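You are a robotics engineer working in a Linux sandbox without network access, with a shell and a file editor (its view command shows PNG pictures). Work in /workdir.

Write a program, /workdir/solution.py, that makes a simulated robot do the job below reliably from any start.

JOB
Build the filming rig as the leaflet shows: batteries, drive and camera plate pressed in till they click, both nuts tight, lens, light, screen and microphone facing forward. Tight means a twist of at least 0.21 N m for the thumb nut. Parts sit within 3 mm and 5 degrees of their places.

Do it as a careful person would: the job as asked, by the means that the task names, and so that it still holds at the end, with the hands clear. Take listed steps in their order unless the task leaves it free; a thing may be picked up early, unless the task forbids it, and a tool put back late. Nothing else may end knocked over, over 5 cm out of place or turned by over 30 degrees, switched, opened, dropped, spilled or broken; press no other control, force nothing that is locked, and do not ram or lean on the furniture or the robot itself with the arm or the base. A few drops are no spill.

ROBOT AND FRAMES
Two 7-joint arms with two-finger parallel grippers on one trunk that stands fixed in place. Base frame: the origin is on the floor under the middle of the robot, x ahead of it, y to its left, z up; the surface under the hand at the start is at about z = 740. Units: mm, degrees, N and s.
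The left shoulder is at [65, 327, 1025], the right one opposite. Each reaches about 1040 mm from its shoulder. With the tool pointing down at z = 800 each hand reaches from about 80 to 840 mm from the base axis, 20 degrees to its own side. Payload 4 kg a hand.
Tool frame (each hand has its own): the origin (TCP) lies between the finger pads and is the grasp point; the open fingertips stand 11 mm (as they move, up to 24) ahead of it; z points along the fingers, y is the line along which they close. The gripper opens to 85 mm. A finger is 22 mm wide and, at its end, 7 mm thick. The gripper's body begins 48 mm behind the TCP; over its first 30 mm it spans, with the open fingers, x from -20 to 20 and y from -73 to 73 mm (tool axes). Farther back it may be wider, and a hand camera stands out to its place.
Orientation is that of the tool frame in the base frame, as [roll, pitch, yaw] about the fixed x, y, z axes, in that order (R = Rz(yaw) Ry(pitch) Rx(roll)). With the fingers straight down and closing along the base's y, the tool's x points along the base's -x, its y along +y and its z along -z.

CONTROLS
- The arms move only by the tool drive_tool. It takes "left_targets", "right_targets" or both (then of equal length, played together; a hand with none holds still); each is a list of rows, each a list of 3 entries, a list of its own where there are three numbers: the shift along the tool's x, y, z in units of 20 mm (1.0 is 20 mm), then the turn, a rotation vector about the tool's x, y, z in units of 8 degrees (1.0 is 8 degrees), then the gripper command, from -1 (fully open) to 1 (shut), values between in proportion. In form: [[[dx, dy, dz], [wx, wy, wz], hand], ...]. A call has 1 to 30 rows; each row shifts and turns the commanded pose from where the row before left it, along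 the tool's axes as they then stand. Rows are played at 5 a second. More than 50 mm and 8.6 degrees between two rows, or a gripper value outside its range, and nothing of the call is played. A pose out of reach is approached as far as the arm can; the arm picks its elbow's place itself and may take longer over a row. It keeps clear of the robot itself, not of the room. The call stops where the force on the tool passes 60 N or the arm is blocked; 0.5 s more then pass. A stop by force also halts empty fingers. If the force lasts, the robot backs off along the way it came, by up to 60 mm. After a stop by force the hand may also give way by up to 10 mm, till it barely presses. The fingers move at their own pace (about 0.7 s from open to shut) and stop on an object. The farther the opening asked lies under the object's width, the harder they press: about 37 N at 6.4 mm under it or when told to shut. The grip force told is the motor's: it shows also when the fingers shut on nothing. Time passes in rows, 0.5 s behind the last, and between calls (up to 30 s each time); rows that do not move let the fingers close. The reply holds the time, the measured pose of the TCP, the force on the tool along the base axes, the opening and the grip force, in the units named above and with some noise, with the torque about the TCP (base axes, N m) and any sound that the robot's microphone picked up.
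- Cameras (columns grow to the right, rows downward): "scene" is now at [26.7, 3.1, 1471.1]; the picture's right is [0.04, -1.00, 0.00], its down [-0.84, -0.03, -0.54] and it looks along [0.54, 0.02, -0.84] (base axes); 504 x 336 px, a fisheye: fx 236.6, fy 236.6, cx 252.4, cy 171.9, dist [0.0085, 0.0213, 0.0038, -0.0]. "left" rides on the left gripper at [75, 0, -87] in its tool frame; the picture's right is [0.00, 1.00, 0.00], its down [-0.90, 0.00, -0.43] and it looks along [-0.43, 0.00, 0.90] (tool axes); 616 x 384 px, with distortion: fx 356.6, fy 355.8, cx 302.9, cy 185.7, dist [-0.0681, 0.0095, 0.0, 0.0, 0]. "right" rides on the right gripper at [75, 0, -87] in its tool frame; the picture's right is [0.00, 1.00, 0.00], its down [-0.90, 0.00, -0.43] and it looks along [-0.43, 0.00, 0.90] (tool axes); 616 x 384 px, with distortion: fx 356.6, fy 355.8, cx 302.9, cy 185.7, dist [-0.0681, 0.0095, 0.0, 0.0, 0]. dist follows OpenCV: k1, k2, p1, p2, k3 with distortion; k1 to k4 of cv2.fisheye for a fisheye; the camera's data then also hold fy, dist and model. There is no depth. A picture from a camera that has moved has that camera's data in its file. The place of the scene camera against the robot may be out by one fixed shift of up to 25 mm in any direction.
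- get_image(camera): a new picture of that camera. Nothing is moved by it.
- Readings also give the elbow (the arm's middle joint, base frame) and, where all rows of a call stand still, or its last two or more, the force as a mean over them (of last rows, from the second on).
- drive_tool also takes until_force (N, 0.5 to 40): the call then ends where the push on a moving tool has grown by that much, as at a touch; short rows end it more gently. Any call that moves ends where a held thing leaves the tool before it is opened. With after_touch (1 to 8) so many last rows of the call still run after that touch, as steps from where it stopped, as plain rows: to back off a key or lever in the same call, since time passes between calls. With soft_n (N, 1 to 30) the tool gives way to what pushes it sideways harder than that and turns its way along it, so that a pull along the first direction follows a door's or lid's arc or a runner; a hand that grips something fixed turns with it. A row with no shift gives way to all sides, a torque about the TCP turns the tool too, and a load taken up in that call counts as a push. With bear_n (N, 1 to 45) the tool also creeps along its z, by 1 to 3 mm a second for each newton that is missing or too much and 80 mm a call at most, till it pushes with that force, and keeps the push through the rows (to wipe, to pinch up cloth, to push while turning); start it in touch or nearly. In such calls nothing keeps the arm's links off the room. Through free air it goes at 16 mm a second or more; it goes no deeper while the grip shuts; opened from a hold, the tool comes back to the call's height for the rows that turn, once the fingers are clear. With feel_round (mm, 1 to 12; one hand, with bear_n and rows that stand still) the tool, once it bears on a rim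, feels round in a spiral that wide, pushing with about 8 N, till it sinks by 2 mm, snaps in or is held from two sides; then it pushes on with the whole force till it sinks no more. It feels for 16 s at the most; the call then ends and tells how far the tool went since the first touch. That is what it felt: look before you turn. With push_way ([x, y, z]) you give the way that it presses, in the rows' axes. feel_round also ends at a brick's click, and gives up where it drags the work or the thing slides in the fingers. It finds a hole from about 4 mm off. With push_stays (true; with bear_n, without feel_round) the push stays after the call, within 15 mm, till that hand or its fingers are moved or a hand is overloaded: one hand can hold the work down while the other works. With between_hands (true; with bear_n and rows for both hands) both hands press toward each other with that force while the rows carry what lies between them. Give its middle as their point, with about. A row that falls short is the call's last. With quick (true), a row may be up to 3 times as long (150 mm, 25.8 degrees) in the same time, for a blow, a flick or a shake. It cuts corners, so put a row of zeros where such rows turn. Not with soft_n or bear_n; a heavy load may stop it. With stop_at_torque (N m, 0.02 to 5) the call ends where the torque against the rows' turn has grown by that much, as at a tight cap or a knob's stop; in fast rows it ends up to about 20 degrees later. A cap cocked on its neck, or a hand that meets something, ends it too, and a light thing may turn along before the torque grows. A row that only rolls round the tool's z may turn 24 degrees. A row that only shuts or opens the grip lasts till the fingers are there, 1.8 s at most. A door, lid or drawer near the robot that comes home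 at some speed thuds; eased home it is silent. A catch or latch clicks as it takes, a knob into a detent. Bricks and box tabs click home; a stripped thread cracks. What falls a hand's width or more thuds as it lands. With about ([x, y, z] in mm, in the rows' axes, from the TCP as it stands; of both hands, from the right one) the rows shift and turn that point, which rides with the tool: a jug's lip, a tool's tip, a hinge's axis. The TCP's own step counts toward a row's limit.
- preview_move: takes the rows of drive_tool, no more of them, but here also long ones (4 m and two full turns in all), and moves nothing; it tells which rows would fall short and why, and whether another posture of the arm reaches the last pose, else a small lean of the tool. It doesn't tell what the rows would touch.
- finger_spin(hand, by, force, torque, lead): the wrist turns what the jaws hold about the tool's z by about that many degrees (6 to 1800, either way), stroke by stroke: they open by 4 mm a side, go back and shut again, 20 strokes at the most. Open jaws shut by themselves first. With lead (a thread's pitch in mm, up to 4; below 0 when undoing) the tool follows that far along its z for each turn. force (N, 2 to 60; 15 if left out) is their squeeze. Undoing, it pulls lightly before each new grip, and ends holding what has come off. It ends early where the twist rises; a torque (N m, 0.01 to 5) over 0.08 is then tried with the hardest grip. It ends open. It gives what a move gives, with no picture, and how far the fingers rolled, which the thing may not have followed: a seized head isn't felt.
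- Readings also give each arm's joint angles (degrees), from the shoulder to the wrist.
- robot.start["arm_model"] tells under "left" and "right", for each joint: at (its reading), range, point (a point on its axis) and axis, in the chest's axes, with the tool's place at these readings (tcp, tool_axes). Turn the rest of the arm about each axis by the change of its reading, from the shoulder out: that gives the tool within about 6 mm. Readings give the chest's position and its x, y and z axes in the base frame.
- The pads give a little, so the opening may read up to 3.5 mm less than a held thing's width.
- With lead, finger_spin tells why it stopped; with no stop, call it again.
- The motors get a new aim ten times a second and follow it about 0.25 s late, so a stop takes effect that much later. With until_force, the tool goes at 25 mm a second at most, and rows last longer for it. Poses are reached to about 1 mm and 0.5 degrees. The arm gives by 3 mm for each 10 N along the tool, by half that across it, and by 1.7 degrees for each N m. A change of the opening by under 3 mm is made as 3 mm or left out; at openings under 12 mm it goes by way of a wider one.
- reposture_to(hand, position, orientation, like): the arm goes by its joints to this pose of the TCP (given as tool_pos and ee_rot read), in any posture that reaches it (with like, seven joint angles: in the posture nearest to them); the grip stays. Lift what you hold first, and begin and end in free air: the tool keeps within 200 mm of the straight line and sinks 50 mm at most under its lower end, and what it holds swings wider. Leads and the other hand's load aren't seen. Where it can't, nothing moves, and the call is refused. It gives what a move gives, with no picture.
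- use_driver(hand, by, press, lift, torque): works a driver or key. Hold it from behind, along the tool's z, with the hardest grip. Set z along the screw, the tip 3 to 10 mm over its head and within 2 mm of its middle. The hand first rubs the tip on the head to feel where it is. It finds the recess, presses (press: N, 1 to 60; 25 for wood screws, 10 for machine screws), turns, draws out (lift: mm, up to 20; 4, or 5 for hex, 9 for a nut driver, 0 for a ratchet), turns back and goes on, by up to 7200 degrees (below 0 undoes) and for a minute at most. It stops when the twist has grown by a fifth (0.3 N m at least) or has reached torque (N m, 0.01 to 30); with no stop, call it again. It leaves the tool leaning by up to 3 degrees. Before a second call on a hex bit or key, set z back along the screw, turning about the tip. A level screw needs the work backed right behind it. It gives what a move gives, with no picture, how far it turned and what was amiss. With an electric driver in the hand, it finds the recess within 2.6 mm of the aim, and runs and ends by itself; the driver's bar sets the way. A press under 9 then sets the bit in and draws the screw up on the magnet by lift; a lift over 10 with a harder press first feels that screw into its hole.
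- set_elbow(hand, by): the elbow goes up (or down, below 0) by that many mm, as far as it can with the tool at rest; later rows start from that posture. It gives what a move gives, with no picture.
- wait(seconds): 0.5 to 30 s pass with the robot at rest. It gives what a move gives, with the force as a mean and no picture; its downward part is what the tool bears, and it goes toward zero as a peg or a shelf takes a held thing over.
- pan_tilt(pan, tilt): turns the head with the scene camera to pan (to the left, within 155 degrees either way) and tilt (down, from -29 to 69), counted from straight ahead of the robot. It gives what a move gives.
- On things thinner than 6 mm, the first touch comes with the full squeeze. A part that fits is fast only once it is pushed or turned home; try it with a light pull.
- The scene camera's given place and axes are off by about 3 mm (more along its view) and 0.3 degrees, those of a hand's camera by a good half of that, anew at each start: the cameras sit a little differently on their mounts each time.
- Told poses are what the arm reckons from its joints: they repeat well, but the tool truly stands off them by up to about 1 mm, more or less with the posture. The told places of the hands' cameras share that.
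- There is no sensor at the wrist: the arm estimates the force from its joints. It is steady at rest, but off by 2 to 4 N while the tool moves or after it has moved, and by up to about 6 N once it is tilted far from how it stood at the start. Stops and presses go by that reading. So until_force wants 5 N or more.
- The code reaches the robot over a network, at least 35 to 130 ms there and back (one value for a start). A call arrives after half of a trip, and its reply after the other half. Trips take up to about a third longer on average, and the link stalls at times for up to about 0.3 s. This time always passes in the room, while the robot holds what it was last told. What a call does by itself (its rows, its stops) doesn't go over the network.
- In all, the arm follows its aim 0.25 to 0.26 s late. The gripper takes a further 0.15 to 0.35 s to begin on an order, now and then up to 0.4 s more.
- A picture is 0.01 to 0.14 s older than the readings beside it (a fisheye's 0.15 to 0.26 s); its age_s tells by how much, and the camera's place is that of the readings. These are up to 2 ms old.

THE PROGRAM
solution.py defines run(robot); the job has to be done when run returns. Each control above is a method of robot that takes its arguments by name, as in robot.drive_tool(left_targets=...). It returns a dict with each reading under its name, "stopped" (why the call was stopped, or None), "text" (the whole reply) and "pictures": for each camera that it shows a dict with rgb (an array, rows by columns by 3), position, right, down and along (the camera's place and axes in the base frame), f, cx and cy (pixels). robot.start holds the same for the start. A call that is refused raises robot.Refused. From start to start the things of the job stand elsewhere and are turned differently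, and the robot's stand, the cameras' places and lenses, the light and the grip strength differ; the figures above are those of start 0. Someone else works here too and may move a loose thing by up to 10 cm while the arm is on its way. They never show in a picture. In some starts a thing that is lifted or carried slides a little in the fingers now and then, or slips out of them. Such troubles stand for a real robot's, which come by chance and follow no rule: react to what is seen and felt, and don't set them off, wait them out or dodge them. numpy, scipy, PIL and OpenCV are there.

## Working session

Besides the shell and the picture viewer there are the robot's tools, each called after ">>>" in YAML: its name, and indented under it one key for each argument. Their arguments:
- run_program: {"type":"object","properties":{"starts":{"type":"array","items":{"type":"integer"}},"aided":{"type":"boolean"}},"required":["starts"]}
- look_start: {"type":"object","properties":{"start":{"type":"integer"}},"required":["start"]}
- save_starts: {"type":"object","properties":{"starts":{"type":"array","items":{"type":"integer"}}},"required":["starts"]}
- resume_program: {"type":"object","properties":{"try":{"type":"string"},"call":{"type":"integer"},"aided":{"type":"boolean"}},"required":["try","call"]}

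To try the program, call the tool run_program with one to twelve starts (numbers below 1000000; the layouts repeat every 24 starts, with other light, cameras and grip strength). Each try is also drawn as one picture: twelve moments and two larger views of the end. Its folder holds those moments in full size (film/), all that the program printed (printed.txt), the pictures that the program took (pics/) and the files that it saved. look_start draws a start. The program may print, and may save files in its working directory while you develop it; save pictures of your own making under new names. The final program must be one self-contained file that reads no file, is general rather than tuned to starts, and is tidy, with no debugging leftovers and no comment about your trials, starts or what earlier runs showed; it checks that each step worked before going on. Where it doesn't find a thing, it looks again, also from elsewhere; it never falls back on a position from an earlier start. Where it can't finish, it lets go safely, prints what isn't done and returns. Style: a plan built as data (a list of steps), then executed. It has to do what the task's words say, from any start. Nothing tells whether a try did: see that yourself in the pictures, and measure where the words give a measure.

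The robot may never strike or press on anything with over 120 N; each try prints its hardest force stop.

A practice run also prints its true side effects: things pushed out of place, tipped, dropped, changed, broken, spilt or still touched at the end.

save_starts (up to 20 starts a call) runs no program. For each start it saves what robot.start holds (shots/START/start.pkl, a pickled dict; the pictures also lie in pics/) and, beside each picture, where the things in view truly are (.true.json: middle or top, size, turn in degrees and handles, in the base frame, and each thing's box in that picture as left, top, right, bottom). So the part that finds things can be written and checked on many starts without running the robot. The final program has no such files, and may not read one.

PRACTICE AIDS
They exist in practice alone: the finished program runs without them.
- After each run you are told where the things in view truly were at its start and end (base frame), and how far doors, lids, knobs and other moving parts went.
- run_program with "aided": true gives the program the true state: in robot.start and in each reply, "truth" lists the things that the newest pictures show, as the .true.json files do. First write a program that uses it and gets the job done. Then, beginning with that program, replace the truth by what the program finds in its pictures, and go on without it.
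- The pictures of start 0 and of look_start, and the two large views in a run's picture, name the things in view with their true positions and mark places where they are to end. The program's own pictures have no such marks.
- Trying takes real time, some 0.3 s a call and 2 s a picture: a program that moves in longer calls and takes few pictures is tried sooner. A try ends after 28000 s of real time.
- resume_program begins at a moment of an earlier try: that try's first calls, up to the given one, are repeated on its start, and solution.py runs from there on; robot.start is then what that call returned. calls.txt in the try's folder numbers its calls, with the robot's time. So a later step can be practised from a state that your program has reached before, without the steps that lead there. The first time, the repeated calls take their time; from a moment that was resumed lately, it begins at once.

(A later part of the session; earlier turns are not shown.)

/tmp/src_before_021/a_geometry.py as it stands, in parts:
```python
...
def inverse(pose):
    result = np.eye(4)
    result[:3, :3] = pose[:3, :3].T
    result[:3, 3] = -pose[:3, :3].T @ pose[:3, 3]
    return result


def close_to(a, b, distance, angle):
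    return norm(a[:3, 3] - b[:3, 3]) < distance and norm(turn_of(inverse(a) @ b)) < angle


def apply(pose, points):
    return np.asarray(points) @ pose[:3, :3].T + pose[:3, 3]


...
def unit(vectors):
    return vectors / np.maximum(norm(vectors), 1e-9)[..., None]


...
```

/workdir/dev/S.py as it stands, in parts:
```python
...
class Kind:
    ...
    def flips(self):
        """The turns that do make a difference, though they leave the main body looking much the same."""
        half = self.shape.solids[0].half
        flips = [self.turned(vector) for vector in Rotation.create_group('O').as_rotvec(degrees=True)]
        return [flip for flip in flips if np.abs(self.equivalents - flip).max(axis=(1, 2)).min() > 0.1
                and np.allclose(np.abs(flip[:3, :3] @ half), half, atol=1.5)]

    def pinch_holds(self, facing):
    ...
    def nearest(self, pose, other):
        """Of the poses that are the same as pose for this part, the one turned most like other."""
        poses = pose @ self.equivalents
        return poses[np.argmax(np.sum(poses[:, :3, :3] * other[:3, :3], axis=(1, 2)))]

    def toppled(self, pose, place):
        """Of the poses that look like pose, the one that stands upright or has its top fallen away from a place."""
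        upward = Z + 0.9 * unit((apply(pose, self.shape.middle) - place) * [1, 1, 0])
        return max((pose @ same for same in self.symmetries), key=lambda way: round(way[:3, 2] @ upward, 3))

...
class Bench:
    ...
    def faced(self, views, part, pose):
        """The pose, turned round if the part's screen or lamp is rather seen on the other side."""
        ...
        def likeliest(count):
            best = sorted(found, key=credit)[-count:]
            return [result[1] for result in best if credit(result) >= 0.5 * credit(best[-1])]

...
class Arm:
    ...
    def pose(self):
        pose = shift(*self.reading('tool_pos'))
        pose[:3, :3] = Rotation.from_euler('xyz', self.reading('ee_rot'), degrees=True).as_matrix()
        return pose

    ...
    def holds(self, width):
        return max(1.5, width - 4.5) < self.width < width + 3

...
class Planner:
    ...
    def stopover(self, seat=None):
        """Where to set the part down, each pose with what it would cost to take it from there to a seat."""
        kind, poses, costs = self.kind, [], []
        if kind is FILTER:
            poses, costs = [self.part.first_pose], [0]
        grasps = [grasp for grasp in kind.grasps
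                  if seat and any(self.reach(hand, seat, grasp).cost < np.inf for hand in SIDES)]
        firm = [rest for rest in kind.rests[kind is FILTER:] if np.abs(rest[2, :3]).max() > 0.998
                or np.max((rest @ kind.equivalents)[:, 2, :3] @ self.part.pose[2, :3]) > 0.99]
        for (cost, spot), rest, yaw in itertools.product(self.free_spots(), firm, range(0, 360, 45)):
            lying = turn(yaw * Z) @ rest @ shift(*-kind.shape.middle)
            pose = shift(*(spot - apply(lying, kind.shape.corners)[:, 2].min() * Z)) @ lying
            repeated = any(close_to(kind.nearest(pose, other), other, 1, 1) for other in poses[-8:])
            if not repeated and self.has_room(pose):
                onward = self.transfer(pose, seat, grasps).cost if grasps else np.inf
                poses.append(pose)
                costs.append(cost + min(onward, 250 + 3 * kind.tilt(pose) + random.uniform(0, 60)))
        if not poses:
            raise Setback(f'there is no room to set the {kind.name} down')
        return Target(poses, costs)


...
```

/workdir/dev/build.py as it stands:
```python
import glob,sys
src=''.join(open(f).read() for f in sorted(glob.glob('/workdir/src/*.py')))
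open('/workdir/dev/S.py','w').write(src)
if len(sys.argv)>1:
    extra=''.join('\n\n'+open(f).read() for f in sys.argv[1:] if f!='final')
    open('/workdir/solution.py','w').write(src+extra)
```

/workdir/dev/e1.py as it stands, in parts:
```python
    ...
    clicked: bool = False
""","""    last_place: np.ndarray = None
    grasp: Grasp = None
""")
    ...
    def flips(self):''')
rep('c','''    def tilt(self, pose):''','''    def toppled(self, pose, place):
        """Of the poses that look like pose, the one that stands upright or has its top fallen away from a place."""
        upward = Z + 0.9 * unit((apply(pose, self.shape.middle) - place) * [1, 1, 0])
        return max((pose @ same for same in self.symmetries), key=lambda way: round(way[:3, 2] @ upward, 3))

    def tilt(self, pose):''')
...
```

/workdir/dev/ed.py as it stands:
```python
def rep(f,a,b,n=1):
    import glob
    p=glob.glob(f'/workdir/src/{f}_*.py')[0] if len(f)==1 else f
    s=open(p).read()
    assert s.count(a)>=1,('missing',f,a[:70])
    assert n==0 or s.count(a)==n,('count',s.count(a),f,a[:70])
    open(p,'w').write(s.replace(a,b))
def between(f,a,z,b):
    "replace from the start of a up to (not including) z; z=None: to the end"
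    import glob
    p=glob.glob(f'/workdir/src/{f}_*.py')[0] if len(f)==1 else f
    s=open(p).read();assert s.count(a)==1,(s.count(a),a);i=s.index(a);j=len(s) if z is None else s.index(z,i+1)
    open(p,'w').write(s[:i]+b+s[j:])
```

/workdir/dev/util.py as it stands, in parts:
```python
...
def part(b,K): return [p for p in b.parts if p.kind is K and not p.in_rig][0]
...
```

```bash
cd /workdir; cat src/e_find.py src/h_handle.py
```

```text
# ----------------------------------------------------------------------------- finding

TABLE_Z = 740.0
BOARD_Z = TABLE_Z + 8
VOXEL = 4.0
PLAUSIBLE, CONVINCING = 0.2, 0.36


def best_views(views, point, count=5):
    showing = [view for view in views if view.project(point)[1]]
    return sorted(showing, key=lambda view: norm(view.eye - point) + 200 * ~view.unhidden(point[None], [])[0])[:count]


def colour_hull(views, tint, known, origin, cells):
    """For each voxel, how surely all views show the tint there, the known parts aside."""
    total = np.zeros((cells[2], cells[0], cells[1], 2), np.float32)
    for view in views:
        explained = view.cover(known)
        if tint == 'cell':
            explained &= (view.colours['green'] < 128) | view.cover([k for k in known if k[0] is BATTERY.shape])
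        usable = ~(explained | view.cover(view.blockers))
        image = np.float32(np.dstack([usable * view.colours[tint] / 255, usable]))
        for level, layer in enumerate(view.layers(image, origin, cells, VOXEL)):
            total[level] += layer
    return np.ascontiguousarray(((total[..., 0] / np.maximum(total[..., 1], 1.5)) ** 2).transpose(1, 2, 0))


@lru_cache(maxsize=None)
def templates(kind):
    """For each way of lying or leaning and each heading: the turn, and voxels in and around the part."""
    shape, chance = kind.shape, np.random.default_rng(0)
    skin, normals = (a[shape.skin_colours != 'metal'] for a in (shape.skin, shape.skin_normals))
    inner, outer = skin - min(2, shape.solids[0].half.min()) * normals, skin + 7 * normals
    turns, probes, drops = [], [], []
    for rest in kind.rests + [turn(lean * X) for lean in (25, 45, 65) if kind is GRIP]:
        beside = ~(shape.hides(outer, 1e4 * rest[2, :3]) | shape.hides(outer, -1e4 * rest[2, :3]))
        above = normals @ rest[2, :3] > 0.5
        share = (shape.distance(outer) > 4) * (0.8 * beside / beside.sum() + 0.2 * above / above.sum())
        pairs = np.stack([chance.choice(inner, 90), chance.choice(outer, 90, p=share / share.sum())], axis=1)
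        upright = abs(rest[2, 2]) > 0.99
        sweep = 0 if upright and kind.round_about is Z else 90 if upright and kind.reversible else 180
        for angle in spaced(sweep, min(15, np.degrees(7 / shape.radius))):
            turns.append(turn(angle * Z) @ rest)
            probes.append(np.round(apply(turns[-1], pairs - shape.middle) / VOXEL).astype(int))
            drops.append(-apply(rest, shape.corners - shape.middle)[:, 2].min())
    return turns, probes, drops


def proposals(views, kind, known, low, high, count):
    """The upright and the lying poses between two corners at which the part best fills its colour hull."""
    margin = kind.shape.radius + 12
    origin = np.array([low[0] - margin, low[1] - margin, TABLE_Z - 12])
    cells = [int(n) for n in np.ceil((high + margin * np.array([1, 1, 2]) - origin) / VOXEL)]
    hull = colour_hull(views, kind.shape.tint, known, origin, cells)
    strides, border = np.array(hull.strides) // hull.itemsize, int(margin / VOXEL)
    likely = ndimage.maximum_filter(hull.max(axis=2), 3) > 0.45
    pace = 1 if kind.shape.radius < 60 else 2
    columns = (pace * np.argwhere(likely[border:-border:pace, border:-border:pace]) + border) @ strides[:2]
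    found = []
    for turned, probes, drop in zip(*templates(kind)):
        levels = np.round((np.arange(low[2], high[2] + 1, 2 * VOXEL) + drop - origin[2]) / VOXEL).astype(int)
        spots, offsets = (columns[:, None] + levels).ravel(), probes @ strides
        for used, kept in ((14, 600), (40, 80), (90, 12)):
            values = hull.ravel().take(spots[:, None, None] + offsets[:used], mode='clip').mean(axis=1)
            scores = values[:, 0] - 0.8 * values[:, 1]
            order = np.argsort(-scores)[:kept]
            spots, scores = spots[order], scores[order]
        found += [(score, spot, turned) for score, spot in zip(scores, spots)]
    chosen = {True: [], False: []}
    for _, spot, turned in sorted(found, key=lambda item: -item[0]):
        middle, group = origin + VOXEL * np.array(np.unravel_index(spot, hull.shape)), chosen[turned[2, 2] > 0.999]
        if len(group) < count:
            near = [pose for pose in group if norm(apply(pose, kind.shape.middle) - middle) < 0.8 * kind.shape.radius]
            if len(near) < 3 and all(np.sum(pose[:3, :3] * turned[:3, :3]) < 2.8 for pose in near):
                group.append(shift(*middle) @ turned @ shift(*-kind.shape.middle))
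    return chosen[True] + chosen[False]


class Bench:
    """What is known of the work place: the green board, its wooden stands and the parts."""

    def __init__(self, board=None, half=None):
        self.parts = [Part(kind, in_rig=kind is BASE) for kind in KIT]
        self.base = self.parts[0]
        self.board, self.half, self.stands = board, half, None

    def bodies(self, *left_out):
        return [part.body for part in self.parts if part.pose is not None and not part.grasp and part not in left_out]

    def off_board(self, points):
        """How far the points lie outside the board's outline; negative over the board."""
        return np.max(np.abs(apply(inverse(self.board), points)[..., :2]) - self.half, axis=-1)

    def over_base(self, part):
        middle = apply(inverse(self.base.pose) @ part.pose, part.kind.shape.middle)
        return np.all(np.abs(middle[:2]) < BASE.shape.high[:2])

    def headroom(self, points, doubt):
        """How far the lowest point is above the table or the board, taken as larger by doubt."""
        return np.min(points[:, 2] - np.where(self.off_board(points) < doubt, BOARD_Z, TABLE_Z))

    def overlap(self, part, pose):
        """How deep a part at this pose would reach into other parts."""
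        points = apply(pose, part.kind.shape.skin)
        near = [(shape, other) for shape, other in self.bodies(part)
                if norm(points - apply(other, shape.middle)).min() < shape.radius]
        return -min((shape.distance(apply(inverse(other), points)).min() for shape, other in near), default=0.0)

    def find_board(self, views):
        origin = np.array([100.0, -900.0, BOARD_Z])
        green = colour_hull(views, 'board', [], origin, (250, 450, 1))[..., 0] > 0.3
        green = ndimage.binary_opening(green, iterations=2)
        labels, count = ndimage.label(ndimage.binary_dilation(green, iterations=5))
        if not count:
            raise Setback('the board is not in view')
        cells = np.argwhere(green & (labels == np.bincount(labels[green]).argmax()))
        middle, size, angle = cv2.minAreaRect(np.float32(origin[:2] + VOXEL * cells))
        quarters = round(angle / 90)
        self.board = shift(*middle, BOARD_Z) @ turn((angle - 90 * quarters) * Z)
        self.half = np.roll(size, quarters) / 2 + VOXEL

    def find_stands(self, views):
        origin = self.board[:3, 3] + [*-(self.half + 40), VOXEL]
        cells = (*np.int32((2 * self.half + 80) / VOXEL), 4)
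        points = origin + VOXEL * np.argwhere(colour_hull(views, 'wood', self.bodies(), origin, cells) > 0.3)
        self.stands = points[self.off_board(points) < -12]

    def judge(self, views, part, pose):
        """Fits a loose part near a pose, standing or not. Returns a score from 0 to 1 and the pose."""
        kind, shape, others = part.kind, part.kind.shape, self.bodies(part)
        views = best_views(views, apply(pose, shape.solids[0].middle))
        results = [scored(views, shape, pose, others)]
        free = results[0][1]
        guess = next((kind.settled(p) for p in (free, pose) if close_to(kind.settled(p), p, np.inf, 15)), None)
        if guess is not None:
            if kind is BASE or np.ptp(shape.corners @ (kind.nearest(free, guess) - guess)[2, :3]) < 5.5:
                results = [] if kind is BASE else [scored(views, shape, guess, others, freedom=UPRIGHT)]
            height = self.headroom(apply(guess, shape.corners), -3)
            score, guess = scored(views, shape, shift(z=-height * (abs(height) < 8)) @ guess, others, freedom=STANDING)
            results.append((1.15 * score, guess))
        score, pose = highest(results)
        above_ground = ramp(self.headroom(apply(pose, shape.corners), -8), -14, -3)
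        unhindered = 1 - 0.15 * ramp(self.overlap(part, pose), 2, 5)
        return score * above_ground * unhindered * (1.0 if kind.tilt(pose) < 35 else 0.85), pose

    def refine(self, views, part, pose):
        """Like judge, but also tries the part shifted lengthwise, where repeated edges can mislead a fit."""
        best, size = self.judge(views, part, pose), part.kind.shape.high - part.kind.shape.low
        steps = np.outer((0, -0.045, 0.045, -0.08, 0.08), size * (size == size.max()))
        return highest([best] + [self.judge(views, part, best[1] @ shift(*step)) for step in steps])

    def faced(self, views, part, pose):
        """The pose, turned round if the part's screen or lamp is rather seen on the other side."""
        kind, others = part.kind, self.bodies(part)
        if not kind.panel:
            return pose
        results, nearest = [], best_views(views, pose[:3, 3])
        for way, lead in ((pose, 1.0), (pose @ kind.turned(180 * Z), 0.0)):
            score, fitted = scored(nearest, kind.shape, way, others, freedom=SETTLED, tolerances=FINE)
            results.append((lead + 40 * score + sum(panel_vote(view, kind, fitted, others) for view in views), way))
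        return highest(results)[1]

    def seek(self, views, part, on_rig=False):
        """The best (score, pose) for a part anywhere on or near the board, or else up on the rig."""
        kind, reach = part.kind, self.half + 110
        alike = ('plain', 'cell') if kind.shape.tint in ('plain', 'cell') else (kind.shape.tint,)
        known = [body for body in self.bodies(part) if body[0].tint in alike]
        low, high = self.board[:3, 3] - [*reach, BOARD_Z - TABLE_Z], self.board[:3, 3] + [*reach, 16]
        if on_rig:
            corners = apply(self.base.pose, BASE.shape.corners)
            low, high = corners.min(axis=0), corners.max(axis=0) + 16 * Z

        def credit(result):
            return result[0] * (1 - 0.4 * ramp(self.off_board(apply(result[1], kind.shape.middle)), 10, 70))

        def likeliest(count):
            best = sorted(found, key=credit)[-count:]
            return [result[1] for result in best if credit(result) >= 0.5 * credit(best[-1])]

        guesses = proposals(views, kind, known, low, high, 6)
        heights = [self.headroom(apply(pose, kind.shape.corners), -3) for pose in guesses]
        guesses += [shift(z=-height) @ pose for pose, height in zip(guesses, heights) if 7 < height < 30]
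        found = [self.judge(views, part, pose) for pose in guesses]
        found += [self.judge(views, part, pose @ flip) for pose in likeliest(5) for flip in kind.flips]
        found = [self.refine(views, part, pose) for pose in likeliest(4)]
        found += [self.refine(views, part, pose @ flip) for pose in likeliest(1) for flip in kind.flips]
        return max(found, key=credit, default=(0.0, None))

    def take_stock(self, views):
        """Confirms the loose parts where they were, and seeks those that are not clearly there."""
        loose = {part: 0.0 for part in self.parts if not part.in_rig and not part.grasp}
        for part in [part for part in loose if part.pose is not None]:
            part.last_place = part.pose[:3, 3]
            loose[part], pose = self.judge(views, part, part.pose)
            part.pose = pose if loose[part] > PLAUSIBLE else None
        for part in [part for part in loose if loose[part] < CONVINCING]:
            score, pose = highest([self.seek(views, part), (loose[part], part.pose)])
            if score < CONVINCING and part.first_pose is not None:
                aloft = self.seek(views, part, on_rig=True)
                score, pose = aloft if aloft[0] > 1.4 * score else (score, pose)
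            if score > PLAUSIBLE:
                place = self.board[:3, 3] if part.last_place is None else part.last_place
                part.pose = self.faced(views, part, part.kind.toppled(pose, place))
                part.first_pose = part.pose if part.first_pose is None else part.first_pose
        self.find_stands(views)

    @property
    def rig(self):
        return [part for part in self.parts if part.in_rig]

    def move_rig(self, move):
        for part in self.rig:
            part.pose = move @ part.pose

    def fit_rig(self, views, guess=np.eye(4)):
        """Fits the rig as a whole. Returns how well its edges agree, and how far it has moved."""
        bodies = [(part.kind.shape, guess @ part.pose) for part in self.rig]
        move, support = fit(views, bodies, self.bodies(*self.rig), LEVEL)
        return support, move @ guess

    def find_rig(self, views):
        _, pose = Bench(self.board, self.half).seek(views, Part(BASE))
        if self.base.pose is None:
            self.base.pose = pose
        if self.base.pose is None:
            raise Setback('the base is not in view')
        guesses = [self.base.pose] + ([] if pose is None else [pose, pose @ turn(180 * Z)])
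        support, move = highest(self.fit_rig(best_views(views, guess[:3, 3]), guess @ inverse(self.base.pose))
                                for guess in guesses)
        if support < PLAUSIBLE:
            raise Setback('the base is not in view')
        self.move_rig(move)


# ---------------------------------------------------------------------------- handling

SURVEY_Z = TABLE_Z + 355


class Handler:
    """Looks, carries and sets down, with one arm over the bench at a time."""

    def __init__(self, robot):
        self.sounds = []
        self.arms = {hand: Arm(robot, hand, self.sounds) for hand in SIDES}
        self.arm = self.arms['left']
        self.bench = Bench()
        self.surveys, self.calibrated = 0, False

    def way_up(self, tool):
        """Poses that lead from a tool pose to where hand and load swing clear of all parts."""
        arm = self.arm
        top = max([BOARD_Z + 140] + [apply(pose, shape.corners)[:, 2].max() for shape, pose in self.bench.bodies()])
        tips = apply(inverse(arm.load.grasp.tool), arm.load.kind.shape.corners) if arm.load else np.zeros((1, 3))
        length = max(norm(tips + WRIST_TO_TCP * Z).max(), WRIST_TO_TCP + 25)
        rise = max(top + 45 + length - apply(tool, -WRIST_TO_TCP * Z)[2], 0)
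        return [raised(arm.hand, tool, min(rise / 2, 90)), eased(arm.hand, shift(z=rise) @ tool)]

    def in_lane(self, tool):
        """The pose drawn back from whatever stands behind the board."""
        behind = apply(inverse(self.bench.board), tool[:3, 3])[0] - self.bench.half[0]
        return shift(-max(behind + 130, 0)) @ tool if tool[2, 3] < SURVEY_Z - 10 else tool

    def facing(self, pose, point):
        """The pose, tilted about the wrist as far as it has to be for the camera to see a point ahead of it."""
        for _ in range(8):
            _, down, along = apply(inverse(pose @ self.arm.mount), point)
            tilted = about_wrist(pose, 5 * unit(swing(pose[:3, 2], point - pose[:3, 3])))
            if down > -0.3 * along and angle_between(pose[:3, 2], point - pose[:3, 3]) < 40:
                break
            pose = tilted if strain(self.arm.hand, tilted) < np.inf else pose
        return pose

    def asides(self, tool, distance=70):
        """Two poses high over a tool pose, the handier first, from which the camera sees it at a slant."""
        top = self.way_up(tool)[-1]
        across = distance * unit(top[:3, 1] * [1, 1, 0])
        sides = [within_reach(self.arm.hand, shift(*(side * across)) @ top) for side in (-1, 1)]
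        return sorted(sides, key=lambda pose: 2 * pose[0, 3] + norm(to_wrist(self.arm.hand, pose)))

    def look_over(self, part, tool):
        """Views of a part at a tool pose: upright ones if the tool leans far, and one of a panel or its back."""
        poses, views, outward = self.asides(tool)[:1], [], heading(tool[:3, 3] - shoulder(self.arm.hand))
        if angle_between(tool[:3, 2], -Z) > 20:
            poses = self.asides(placed(tool[:3, 3], pointing_down(outward)))
        if part.kind.panel:
            yaw = outward + wrap(2 * (heading(part.pose[:, 1]) + 90 - outward)) / 2
            poses.insert(0, self.asides(placed(tool[:3, 3], pointing_down(yaw)), 125)[0])
        for pose in poses:
            self.fly_over(self.facing(pose, apply(part.pose, part.kind.shape.middle)))
            views.append(self.look())
        return views

    def climb(self):
        way = self.way_up(self.arm.aim)
        if self.bench.board is not None and not close_to(self.arm.aim, self.in_lane(way[-1]), 8, 1):
            self.arm.move(*way, self.in_lane(way[-1]))

    def park(self):
        if not close_to(self.arm.aim, self.arm.parking, 20, 10):
            self.climb()
            self.arm.swing_to(self.arm.parking)

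    def use(self, hand):
        if hand != self.arm.hand:
            self.park()
            self.arm = self.arms[hand]
        return self.arm

    def fly_over(self, tool):
        """Brings the hand to the clear pose over a tool pose."""
        top = self.way_up(tool)[-1]
        if not close_to(self.way_up(self.arm.aim)[-1], top, 90, 25):
            self.climb()
            self.arm.swing_to(self.in_lane(top), tool)
        if not close_to(self.arm.aim, top, 2, 1):
            self.arm.move(*self.way_up(self.arm.aim), top)

    def come_down(self, tool):
        self.arm.move(*reversed(self.way_up(tool)), tool)

    def look(self):
        view, part = self.arm.look(), self.arm.load
        if part:
            if not self.arm.holds(part.grasp.width):
                raise Setback(f'the {part.kind.name} slipped out of the fingers')
            part.pose = view.tool @ inverse(part.grasp.tool)
            view.blockers.append(part.body)
        return view

    def load_is_steady(self, view):
        """Renews the grasp from how the load now looks in the fingers; tells whether it has hardly slid."""
        part, grasp, bare = self.arm.load, self.arm.load.grasp, copy.copy(view)
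        if grasp.blind:
            return True
        bare.blockers, pads = view.blockers[:1], view.tool @ shift(z=10)
        move, support = fit([bare], [(grasp.appearance, part.pose)], (), HELD_FIRM, SHARP[2:], pads)
        results = [(1.05 * support, move)]
        for x, z, pitch in itertools.product((0, -5, 5), (0, -5, 5, 11, 19), (0, -9, 9, -20, 20, -35, 35)):
            guess = pads @ shift(x, 0, z) @ turn(pitch * Y) @ inverse(pads)
            move, support = fit([bare], [(grasp.appearance, guess @ part.pose)], (), HELD_SLIDING, SHARP, pads)
            move = move @ guess
            way, angle = apply(move, pads[:3, 3]) - pads[:3, 3], norm(turn_of(move))
            oddness = (angle / 30) ** 2 + (norm(way[:2]) / 20) ** 2 + (way[2] / (18 if way[2] > 0 else 50)) ** 2
            results.append((support * (1 - min(oddness, 0.3)), move))
        _, move = highest(results)
        steady, part.pose = close_to(move @ part.pose, part.pose, 3, 2), move @ part.pose
        part.grasp = replace(grasp, tool=inverse(part.pose) @ view.tool)
        return steady

    def survey(self):
        """Photographs the whole bench with both hands, from other places each time, and finds all parts."""
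        bench, views = self.bench, {}
        for hand in SIDES:
            self.use(hand)
            self.park()
        for hand in SIDES:
            self.use(hand)
            views[hand] = [self.look()]
        if bench.board is None:
            bench.find_board(sum(views.values(), []))
        depth, spread = ((110, 0), (135, 50), (70, -50))[self.surveys % 3]
        self.surveys += 1
        for hand, side in SIDES.items():
            arm = self.use(hand)
            spots = [(-depth, 450), (-depth, 270), (-depth, 90), (depth, 90), (depth, 270), (depth, 450)]
            for x, y in spots:
                spot = apply(bench.board, [x - 30, side * (y + spread), SURVEY_Z - BOARD_Z])
                arm.swing_to(within_reach(hand, placed(spot, pointing_down(0, 25))))
                views[hand].append(self.look())
        bench.find_board(sum(views.values(), []))
        bench.find_rig(sum(views.values(), []))
        if not self.calibrated:
            for hand in reversed(SIDES):
                self.calibrate_camera(hand, views[hand])
            self.calibrated = True
            bench.move_rig(bench.fit_rig(best_views(sum(views.values(), []), bench.base.pose[:3, 3], 6))[1])
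        bench.take_stock(sum(views.values(), []))

    def calibrate_camera(self, hand, views):
        """Adds three views of the base to a hand's views, and finds from all how its camera sits."""
        arm, spot = self.use(hand), self.bench.base.pose[:3, 3] + [-20, 40 * SIDES[hand], 190]
        for yaw in (-120, 0, 120):
            arm.swing_to(within_reach(hand, placed(spot, pointing_down(heading(spot - shoulder(hand)) + yaw))))
            views.append(self.look())
        arm.mount = calibrate(views, *self.bench.base.body)

    def take(self, transfer):
        """Looks at a part once more from close by; if it lies as planned, grips it and lifts it."""
        arm, part, grasp, tool = self.use(transfer.hand), transfer.part, transfer.grasp, transfer.pick.tool
        upward = unit(Z - tool[2, 1] * tool[:3, 1])
        hover = raised(arm.hand, tool, 65, upward)
        self.climb()
        arm.set_opening(max(transfer.pick.opening, 40))
        views = self.look_over(part, hover)
        self.fly_over(hover)
        self.come_down(hover)
        views.append(self.look())
        flips = part.kind.flips if part.kind.tilt(part.pose) > 35 else []
        score, pose = highest(self.bench.refine(views, part, part.pose @ flip) for flip in (np.eye(4), *flips))
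        pose = part.kind.nearest(pose, part.pose)
        if score < (PLAUSIBLE if close_to(pose, part.pose, 9, 15) else CONVINCING):
            raise Setback(f'the {part.kind.name} is not where it was')
        planned, part.pose = part.pose, self.bench.faced(views, part, pose)
        if not close_to(part.pose, planned, 5, 6):
            return
        tool = part.pose @ inverse(planned) @ tool
        arm.set_opening(transfer.pick.opening)
        arm.aim = hover
        arm.line(*(raised(arm.hand, tool, height, upward) for height in (50, 30)), tool,
                 stride=5, until_force=TOUCH + 1)
        if not close_to(arm.pose, tool, 4, 2):
            raise Setback(f'the fingers met something beside the {part.kind.name}')
        arm.set_opening(0)
        if not arm.holds(grasp.width):
            raise Setback(f'the fingers did not close on the {part.kind.name}')
        view, error, shape = arm.look(), inverse(tool) @ arm.pose, part.kind.shape
        pose = view.tool @ inverse(grasp.tool @ shift(*(error[:3, 3] * [1, 0, 1])) @ turn(turn_of(error) * Y))
        pose = fit([view], [(shape, pose)], (), HELD_FIRM, FINE, view.tool)[0] @ pose
        part.grasp = replace(grasp, tool=inverse(pose) @ view.tool, appearance=as_seen(view, shape, pose))
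        arm.load = part
        if not arm.line(shift(z=20) @ arm.aim, stride=5, until_force=20):
            self.let_go()
            raise Setback(f'the {part.kind.name} did not come up in the fingers')

    def let_go(self):
        """Opens the fingers a little; a load is taken to stay where it is."""
        arm, part = self.arm, self.arm.load
        if part:
            part.pose = arm.pose @ inverse(part.grasp.tool) if arm.holds(part.grasp.width) else None
            part.last_place, part.grasp, arm.load = arm.pose[:3, 3], None, None
        arm.set_opening(max(arm.width + PLACE_PLAY[0], 15))

    def set_down(self, target=None):
        """Sets the load down at a target or on a free spot, letting go a little early if the fingers need it."""
        arm, part = self.arm, self.arm.load
        planner, heights = Planner(self.bench, part), (0, 1.5, 5, 12)
        target = target or planner.stopover()
        target = Target([shift(z=height) @ pose for height in heights for pose in target.poses],
                        [cost + 20 * height for height in heights for cost in target.costs])
        for _ in range(4):
            tool = planner.reach(arm.hand, target, part.grasp).tool
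            tool = planner.any_spot(arm.hand) if tool is None else tool
            self.fly_over(tool)
            if self.load_is_steady(self.look()):
                self.come_down(shift(z=target.rise) @ tool)
                arm.line(shift(z=-6) @ tool, stride=3, until_force=TOUCH - 1)
                self.let_go()
                return
        raise Setback(f'the {part.kind.name} keeps sliding in the fingers')

    def recover(self):
        """Frees the hand after a setback, keeping a load that it still holds."""
        arm = self.arm
        arm.line(arm.aim)
        if not arm.holds(arm.load.grasp.width) if arm.load else arm.opening == 0:
            self.let_go()
        self.climb()
```

```bash
cd /workdir/dev; cat > /tmp/e.py <<'EOF'
from ed import *
rep('c', '''    def toppled(self, pose, place):
        """Of the poses that look like pose, the one that stands upright or has its top fallen away from a place."""
        upward = Z + 0.9 * unit((apply(pose, self.shape.middle) - place) * [1, 1, 0])
        return max((pose @ same for same in self.symmetries), key=lambda way: round(way[:3, 2] @ upward, 3))
''', '''    def likeliest(self, pose, last):
        """Of the poses that look like pose, the one that stands like the last one, or has toppled away from it."""
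        away = unit(apply(pose - last, self.shape.middle) * [1, 1, 0])
        top = last[:3, 2] + 0.9 * last[2, 2] * away + 0.3 * Z
        return max((pose @ same for same in self.symmetries), key=lambda way: round(way[:3, 2] @ top, 3))
''')
rep('c', '    last_place: np.ndarray = None\n', '    last_pose: np.ndarray = None\n')
rep('e', '            part.last_place = part.pose[:3, 3]\n', '            part.last_pose = part.pose\n')
rep('e', '''                place = self.board[:3, 3] if part.last_place is None else part.last_place
                part.pose = self.faced(views, part, part.kind.toppled(pose, place))
''', '''                last = self.board if part.last_pose is None else part.last_pose
                part.pose = self.faced(views, part, part.kind.likeliest(pose, last))
''')
rep('h', '''            part.pose = arm.pose @ inverse(part.grasp.tool) if arm.holds(part.grasp.width) else None
            part.last_place, part.grasp, arm.load = arm.pose[:3, 3], None, None
''', '''            part.last_pose = arm.pose @ inverse(part.grasp.tool)
            part.pose = part.last_pose if arm.holds(part.grasp.width) else None
            part.grasp = arm.load = None
''')
rep('g', '''            repeated = any(close_to(kind.nearest(pose, other), other, 1, 1) for other in poses[-8:])
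''', '''            repeated = any(among(pose @ kind.interchanges, other) for other in poses[-8:])
''')
rep('c', '''        return [flip for flip in flips if np.abs(self.equivalents - flip).max(axis=(1, 2)).min() > 0.1
                and np.allclose(np.abs(flip[:3, :3] @ half), half, atol=1.5)]
''', '''        return [flip for flip in flips
                if not among(self.equivalents, flip) and np.allclose(np.abs(flip[:3, :3] @ half), half, atol=1.5)]
''')
EOF
python3 /tmp/e.py 2>&1 || (cp /tmp/e.py e1.py && python3 e1.py); cat ../src/a_geometry.py; cat stress.py flip.py dry.py
```

```text
Traceback (most recent call last):
  File "/tmp/e.py", line 1, in <module>
    from ed import *
ModuleNotFoundError: No module named 'ed'
"""Builds the filming rig of the leaflet with two arms and their hand cameras.

Every part is modelled as a few boxes and cylinders. The models are fitted to the
pictures to find the parts, to plan grasps that touch nothing else, and to check each
step. Poses are 4 x 4 matrices; units are mm, degrees, N and N m.
"""
import copy
import itertools
import random
import re
from dataclasses import dataclass, replace
from functools import cached_property, lru_cache
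from typing import Callable

import cv2
import numpy as np
from scipy import ndimage
from scipy.spatial import ConvexHull
from scipy.spatial.transform import Rotation


class Setback(Exception):
    """A move or a step did not go as planned."""


# ---------------------------------------------------------------------------- geometry

X, Y, Z = np.eye(3)


def shift(x=0.0, y=0.0, z=0.0):
    pose = np.eye(4)
    pose[:3, 3] = x, y, z
    return pose


def turn(vector):
    """The turn about an axis through the origin, as a rotation vector in degrees."""
    pose = np.eye(4)
    pose[:3, :3] = cv2.Rodrigues(np.radians(np.asarray(vector, float)))[0]
    return pose


def turn_of(pose):
    return Rotation.from_matrix(pose[:3, :3]).as_rotvec(degrees=True)


def pointing_down(yaw, lean=0.0):
    """The tool's orientation with its camera toward yaw and its fingers leaning that way."""
    return turn(yaw * Z) @ turn(-lean * Y) @ turn(180 * X)


def placed(position, orientation):
    pose = orientation.copy()
    pose[:3, 3] = position
    return pose


def inverse(pose):
    result = np.eye(4)
    result[:3, :3] = pose[:3, :3].T
    result[:3, 3] = -pose[:3, :3].T @ pose[:3, 3]
    return result


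def close_to(a, b, distance, angle):
    return norm(a[:3, 3] - b[:3, 3]) < distance and norm(turn_of(inverse(a) @ b)) < angle


def apply(pose, points):
    return np.asarray(points) @ pose[:3, :3].T + pose[:3, 3]


def norm(vectors):
    return np.sqrt(np.sum(np.square(vectors), axis=-1))


def unit(vectors):
    return vectors / np.maximum(norm(vectors), 1e-9)[..., None]


def angle_between(a, b):
    return np.degrees(np.arctan2(norm(np.cross(a, b)), np.dot(a, b)))


def swing(a, b):
    """The rotation vector of the shortest turn that takes direction a to b."""
    return unit(np.cross(a, b)) * angle_between(a, b)


def heading(vector):
    return np.degrees(np.arctan2(vector[1], vector[0]))


def wrap(angle):
    return (angle + 180.0) % 360.0 - 180.0


def spaced(half, step, least=1):
    """Evenly spread offsets within plus and minus half."""
    count = max(least, round(2 * half / step))
    return (np.arange(count) + 0.5) * 2 * half / count - half
ATTEMPTS=9
del PLAN[9],PLAN[1]
def quick(s,step,part):
    if part.grasp: s.start_thread();s.let_go()
PLAN[7].finish=quick
_take=Handler.take;DROPPED=set()
def w(s,t):
    _take(s,t);a=s.arm;p=a.load
    if not p or p.kind in DROPPED: return
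    DROPPED.add(p.kind);rng=np.random.default_rng(int(abs(a.pose[0,3])*100))
    if rng.random()>(.25 if p.kind in(BATTERY,DRIVE,PLATE,NUT) else .5): return
    log('DROP',p.kind.name)
    if rng.random()<.6: a.move(within_reach(a.hand,shift(z=rng.uniform(50,190))@a.aim));a.set_opening(a.width+20)
    else:
        s.climb();d=unit((s.bench.board[:3,3]-a.aim[:3,3])*[1,1,0]);a.opening=min(a.width+20,85);a.line(shift(*(120*d))@a.aim,stride=20)
    a.set_opening(0);raise Setback('dropped')
Handler.take=w
_co2=Builder.carry_out
def w(s,step):
    try: _co2(s,step)
    except Exception as e:
        log('FAILED',step.title,repr(e) if isinstance(e,(Setback,StopIteration)) else traceback.format_exc());s.recover()
        if s.arm.load: s.set_down()
Builder.carry_out=w
def print(*a): log('PRINT',*a)
from util import *
rng=np.random.default_rng(int(sys.argv[1]));only=sys.argv[2:] 
files=sorted(glob.glob('/tmp/b*.pkl'));done=set()
for i,st in enumerate(PLAN):
    K=st.kind
    if K in done or only and not any(o in K.name for o in only): continue
    done.add(K)
    for rest in K.rests[1:]:
        b=loadb(files[rng.integers(len(files))][6:-4]);B=Builder.__new__(Builder);B.bench=b;got=[];B.take=got.append
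        for s2 in PLAN[:i]: q=part(b,s2.kind);q.pose=B.seat(s2);q.in_rig=True
        p=part(b,K)
        for q in b.parts:
            if q.kind is K and q is not p: q.pose=None
        pl=Planner(b,p);spots=pl.free_spots()
        for _ in range(50):
            ly=turn(rng.uniform(0,360)*Z)@rest@shift(*-K.shape.middle);p.pose=shift(*(spots[rng.integers(len(spots))][1]-apply(ly,K.shape.corners)[:,2].min()*Z))@ly
            if pl.has_room(p.pose): break
        out=[];t0=time.time()
        for k in range(5):
            try: so=B.fetch(st,STOPOVER_COST*(1+3*k))
            except Setback as e: out.append('FAIL '+str(e)[-20:]);break
            t=got[-1];r=Planner(b,p).reach(t.hand,so or B.target(st),t.grasp);p.pose=r.tool@inverse(t.grasp.tool)
            out.append(f"w{t.grasp.width:.0f} {lean(t.pick.tool)}>{lean(r.tool)} c{t.cost:.0f} t{K.tilt(p.pose):.0f}")
            if not so: break
        else: out=out[-1:]+['LOOP']
        print(K.name,rest[2,:3].round(1),'|',' | '.join(out),f'{time.time()-t0:.0f}s',flush=True)
from util import *
for k in sys.argv[1:]:
    print(k,flush=True);dry(loadb(k))
```

```bash
cd /workdir/dev; cat > e1.py <<'EOF'
from ed import *
rep('a', '''def apply(pose, points):''', '''def among(poses, pose):
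    return np.abs(poses - pose).max(axis=(1, 2)).min() < 0.1


def apply(pose, points):''')
EOF
python3 e1.py; sed -i 's/^        if s.arm.load: s.set_down()$/        if s.arm.load: s.set_down()\n    return True/' stress.py
sed -i 's/for rest in K.rests\[1:\]:/for rest in K.rests[1:]+[turn(180*Y)]*(K is DRIVE):/; s/ t{K.tilt(p.pose):.0f}"/ t{K.tilt(p.pose):.0f} up{p.pose[2,2]:.0f}"/' flip.py
python3 build.py; ls /tmp/b*.pkl | wc -l; (timeout 500 python3 flip.py 1 drive grip filter > /tmp/f1.txt 2>&1 &  timeout 500 python3 flip.py 2 drive grip filter > /tmp/f2.txt 2>&1; wait); cat /tmp/f1.txt /tmp/f2.txt
```

```text
16
drive [0. 1. 0.] | w50 30>60 c295 t0 up1 | w12 15>15 c18 t0 up1 20s
drive [1. 0. 0.] | w12 30>60 c138 t0 up1 24s
drive [-0.  0. -1.] | w12 30>60 c377 t90 up0 | w12 30>60 c185 t0 up1 23s
wooden grip [ 0.5 -0.9  0. ] | w33 15>75 c158 t0 up1 25s
filter [0. 1. 0.] | w64 0>0 c665 t90 up0 | w64 0>0 c814 t90 up0 | w64 15>75 c579 t0 up1 | w3 0>0 c33 t0 up1 46s
drive [0. 1. 0.] | w60 15>75 c492 t90 up0 | w12 15>75 c158 t0 up1 26s
drive [1. 0. 0.] | w12 30>60 c124 t0 up1 16s
drive [-0.  0. -1.] | w12 30>60 c310 t90 up0 | w12 30>60 c120 t0 up1 19s
wooden grip [ 0.5 -0.9  0. ] | w33 15>75 c174 t0 up1 34s
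filter [0. 1. 0.] | w64 15>75 c286 t0 up1 | w3 0>0 c33 t0 up1 16s
```

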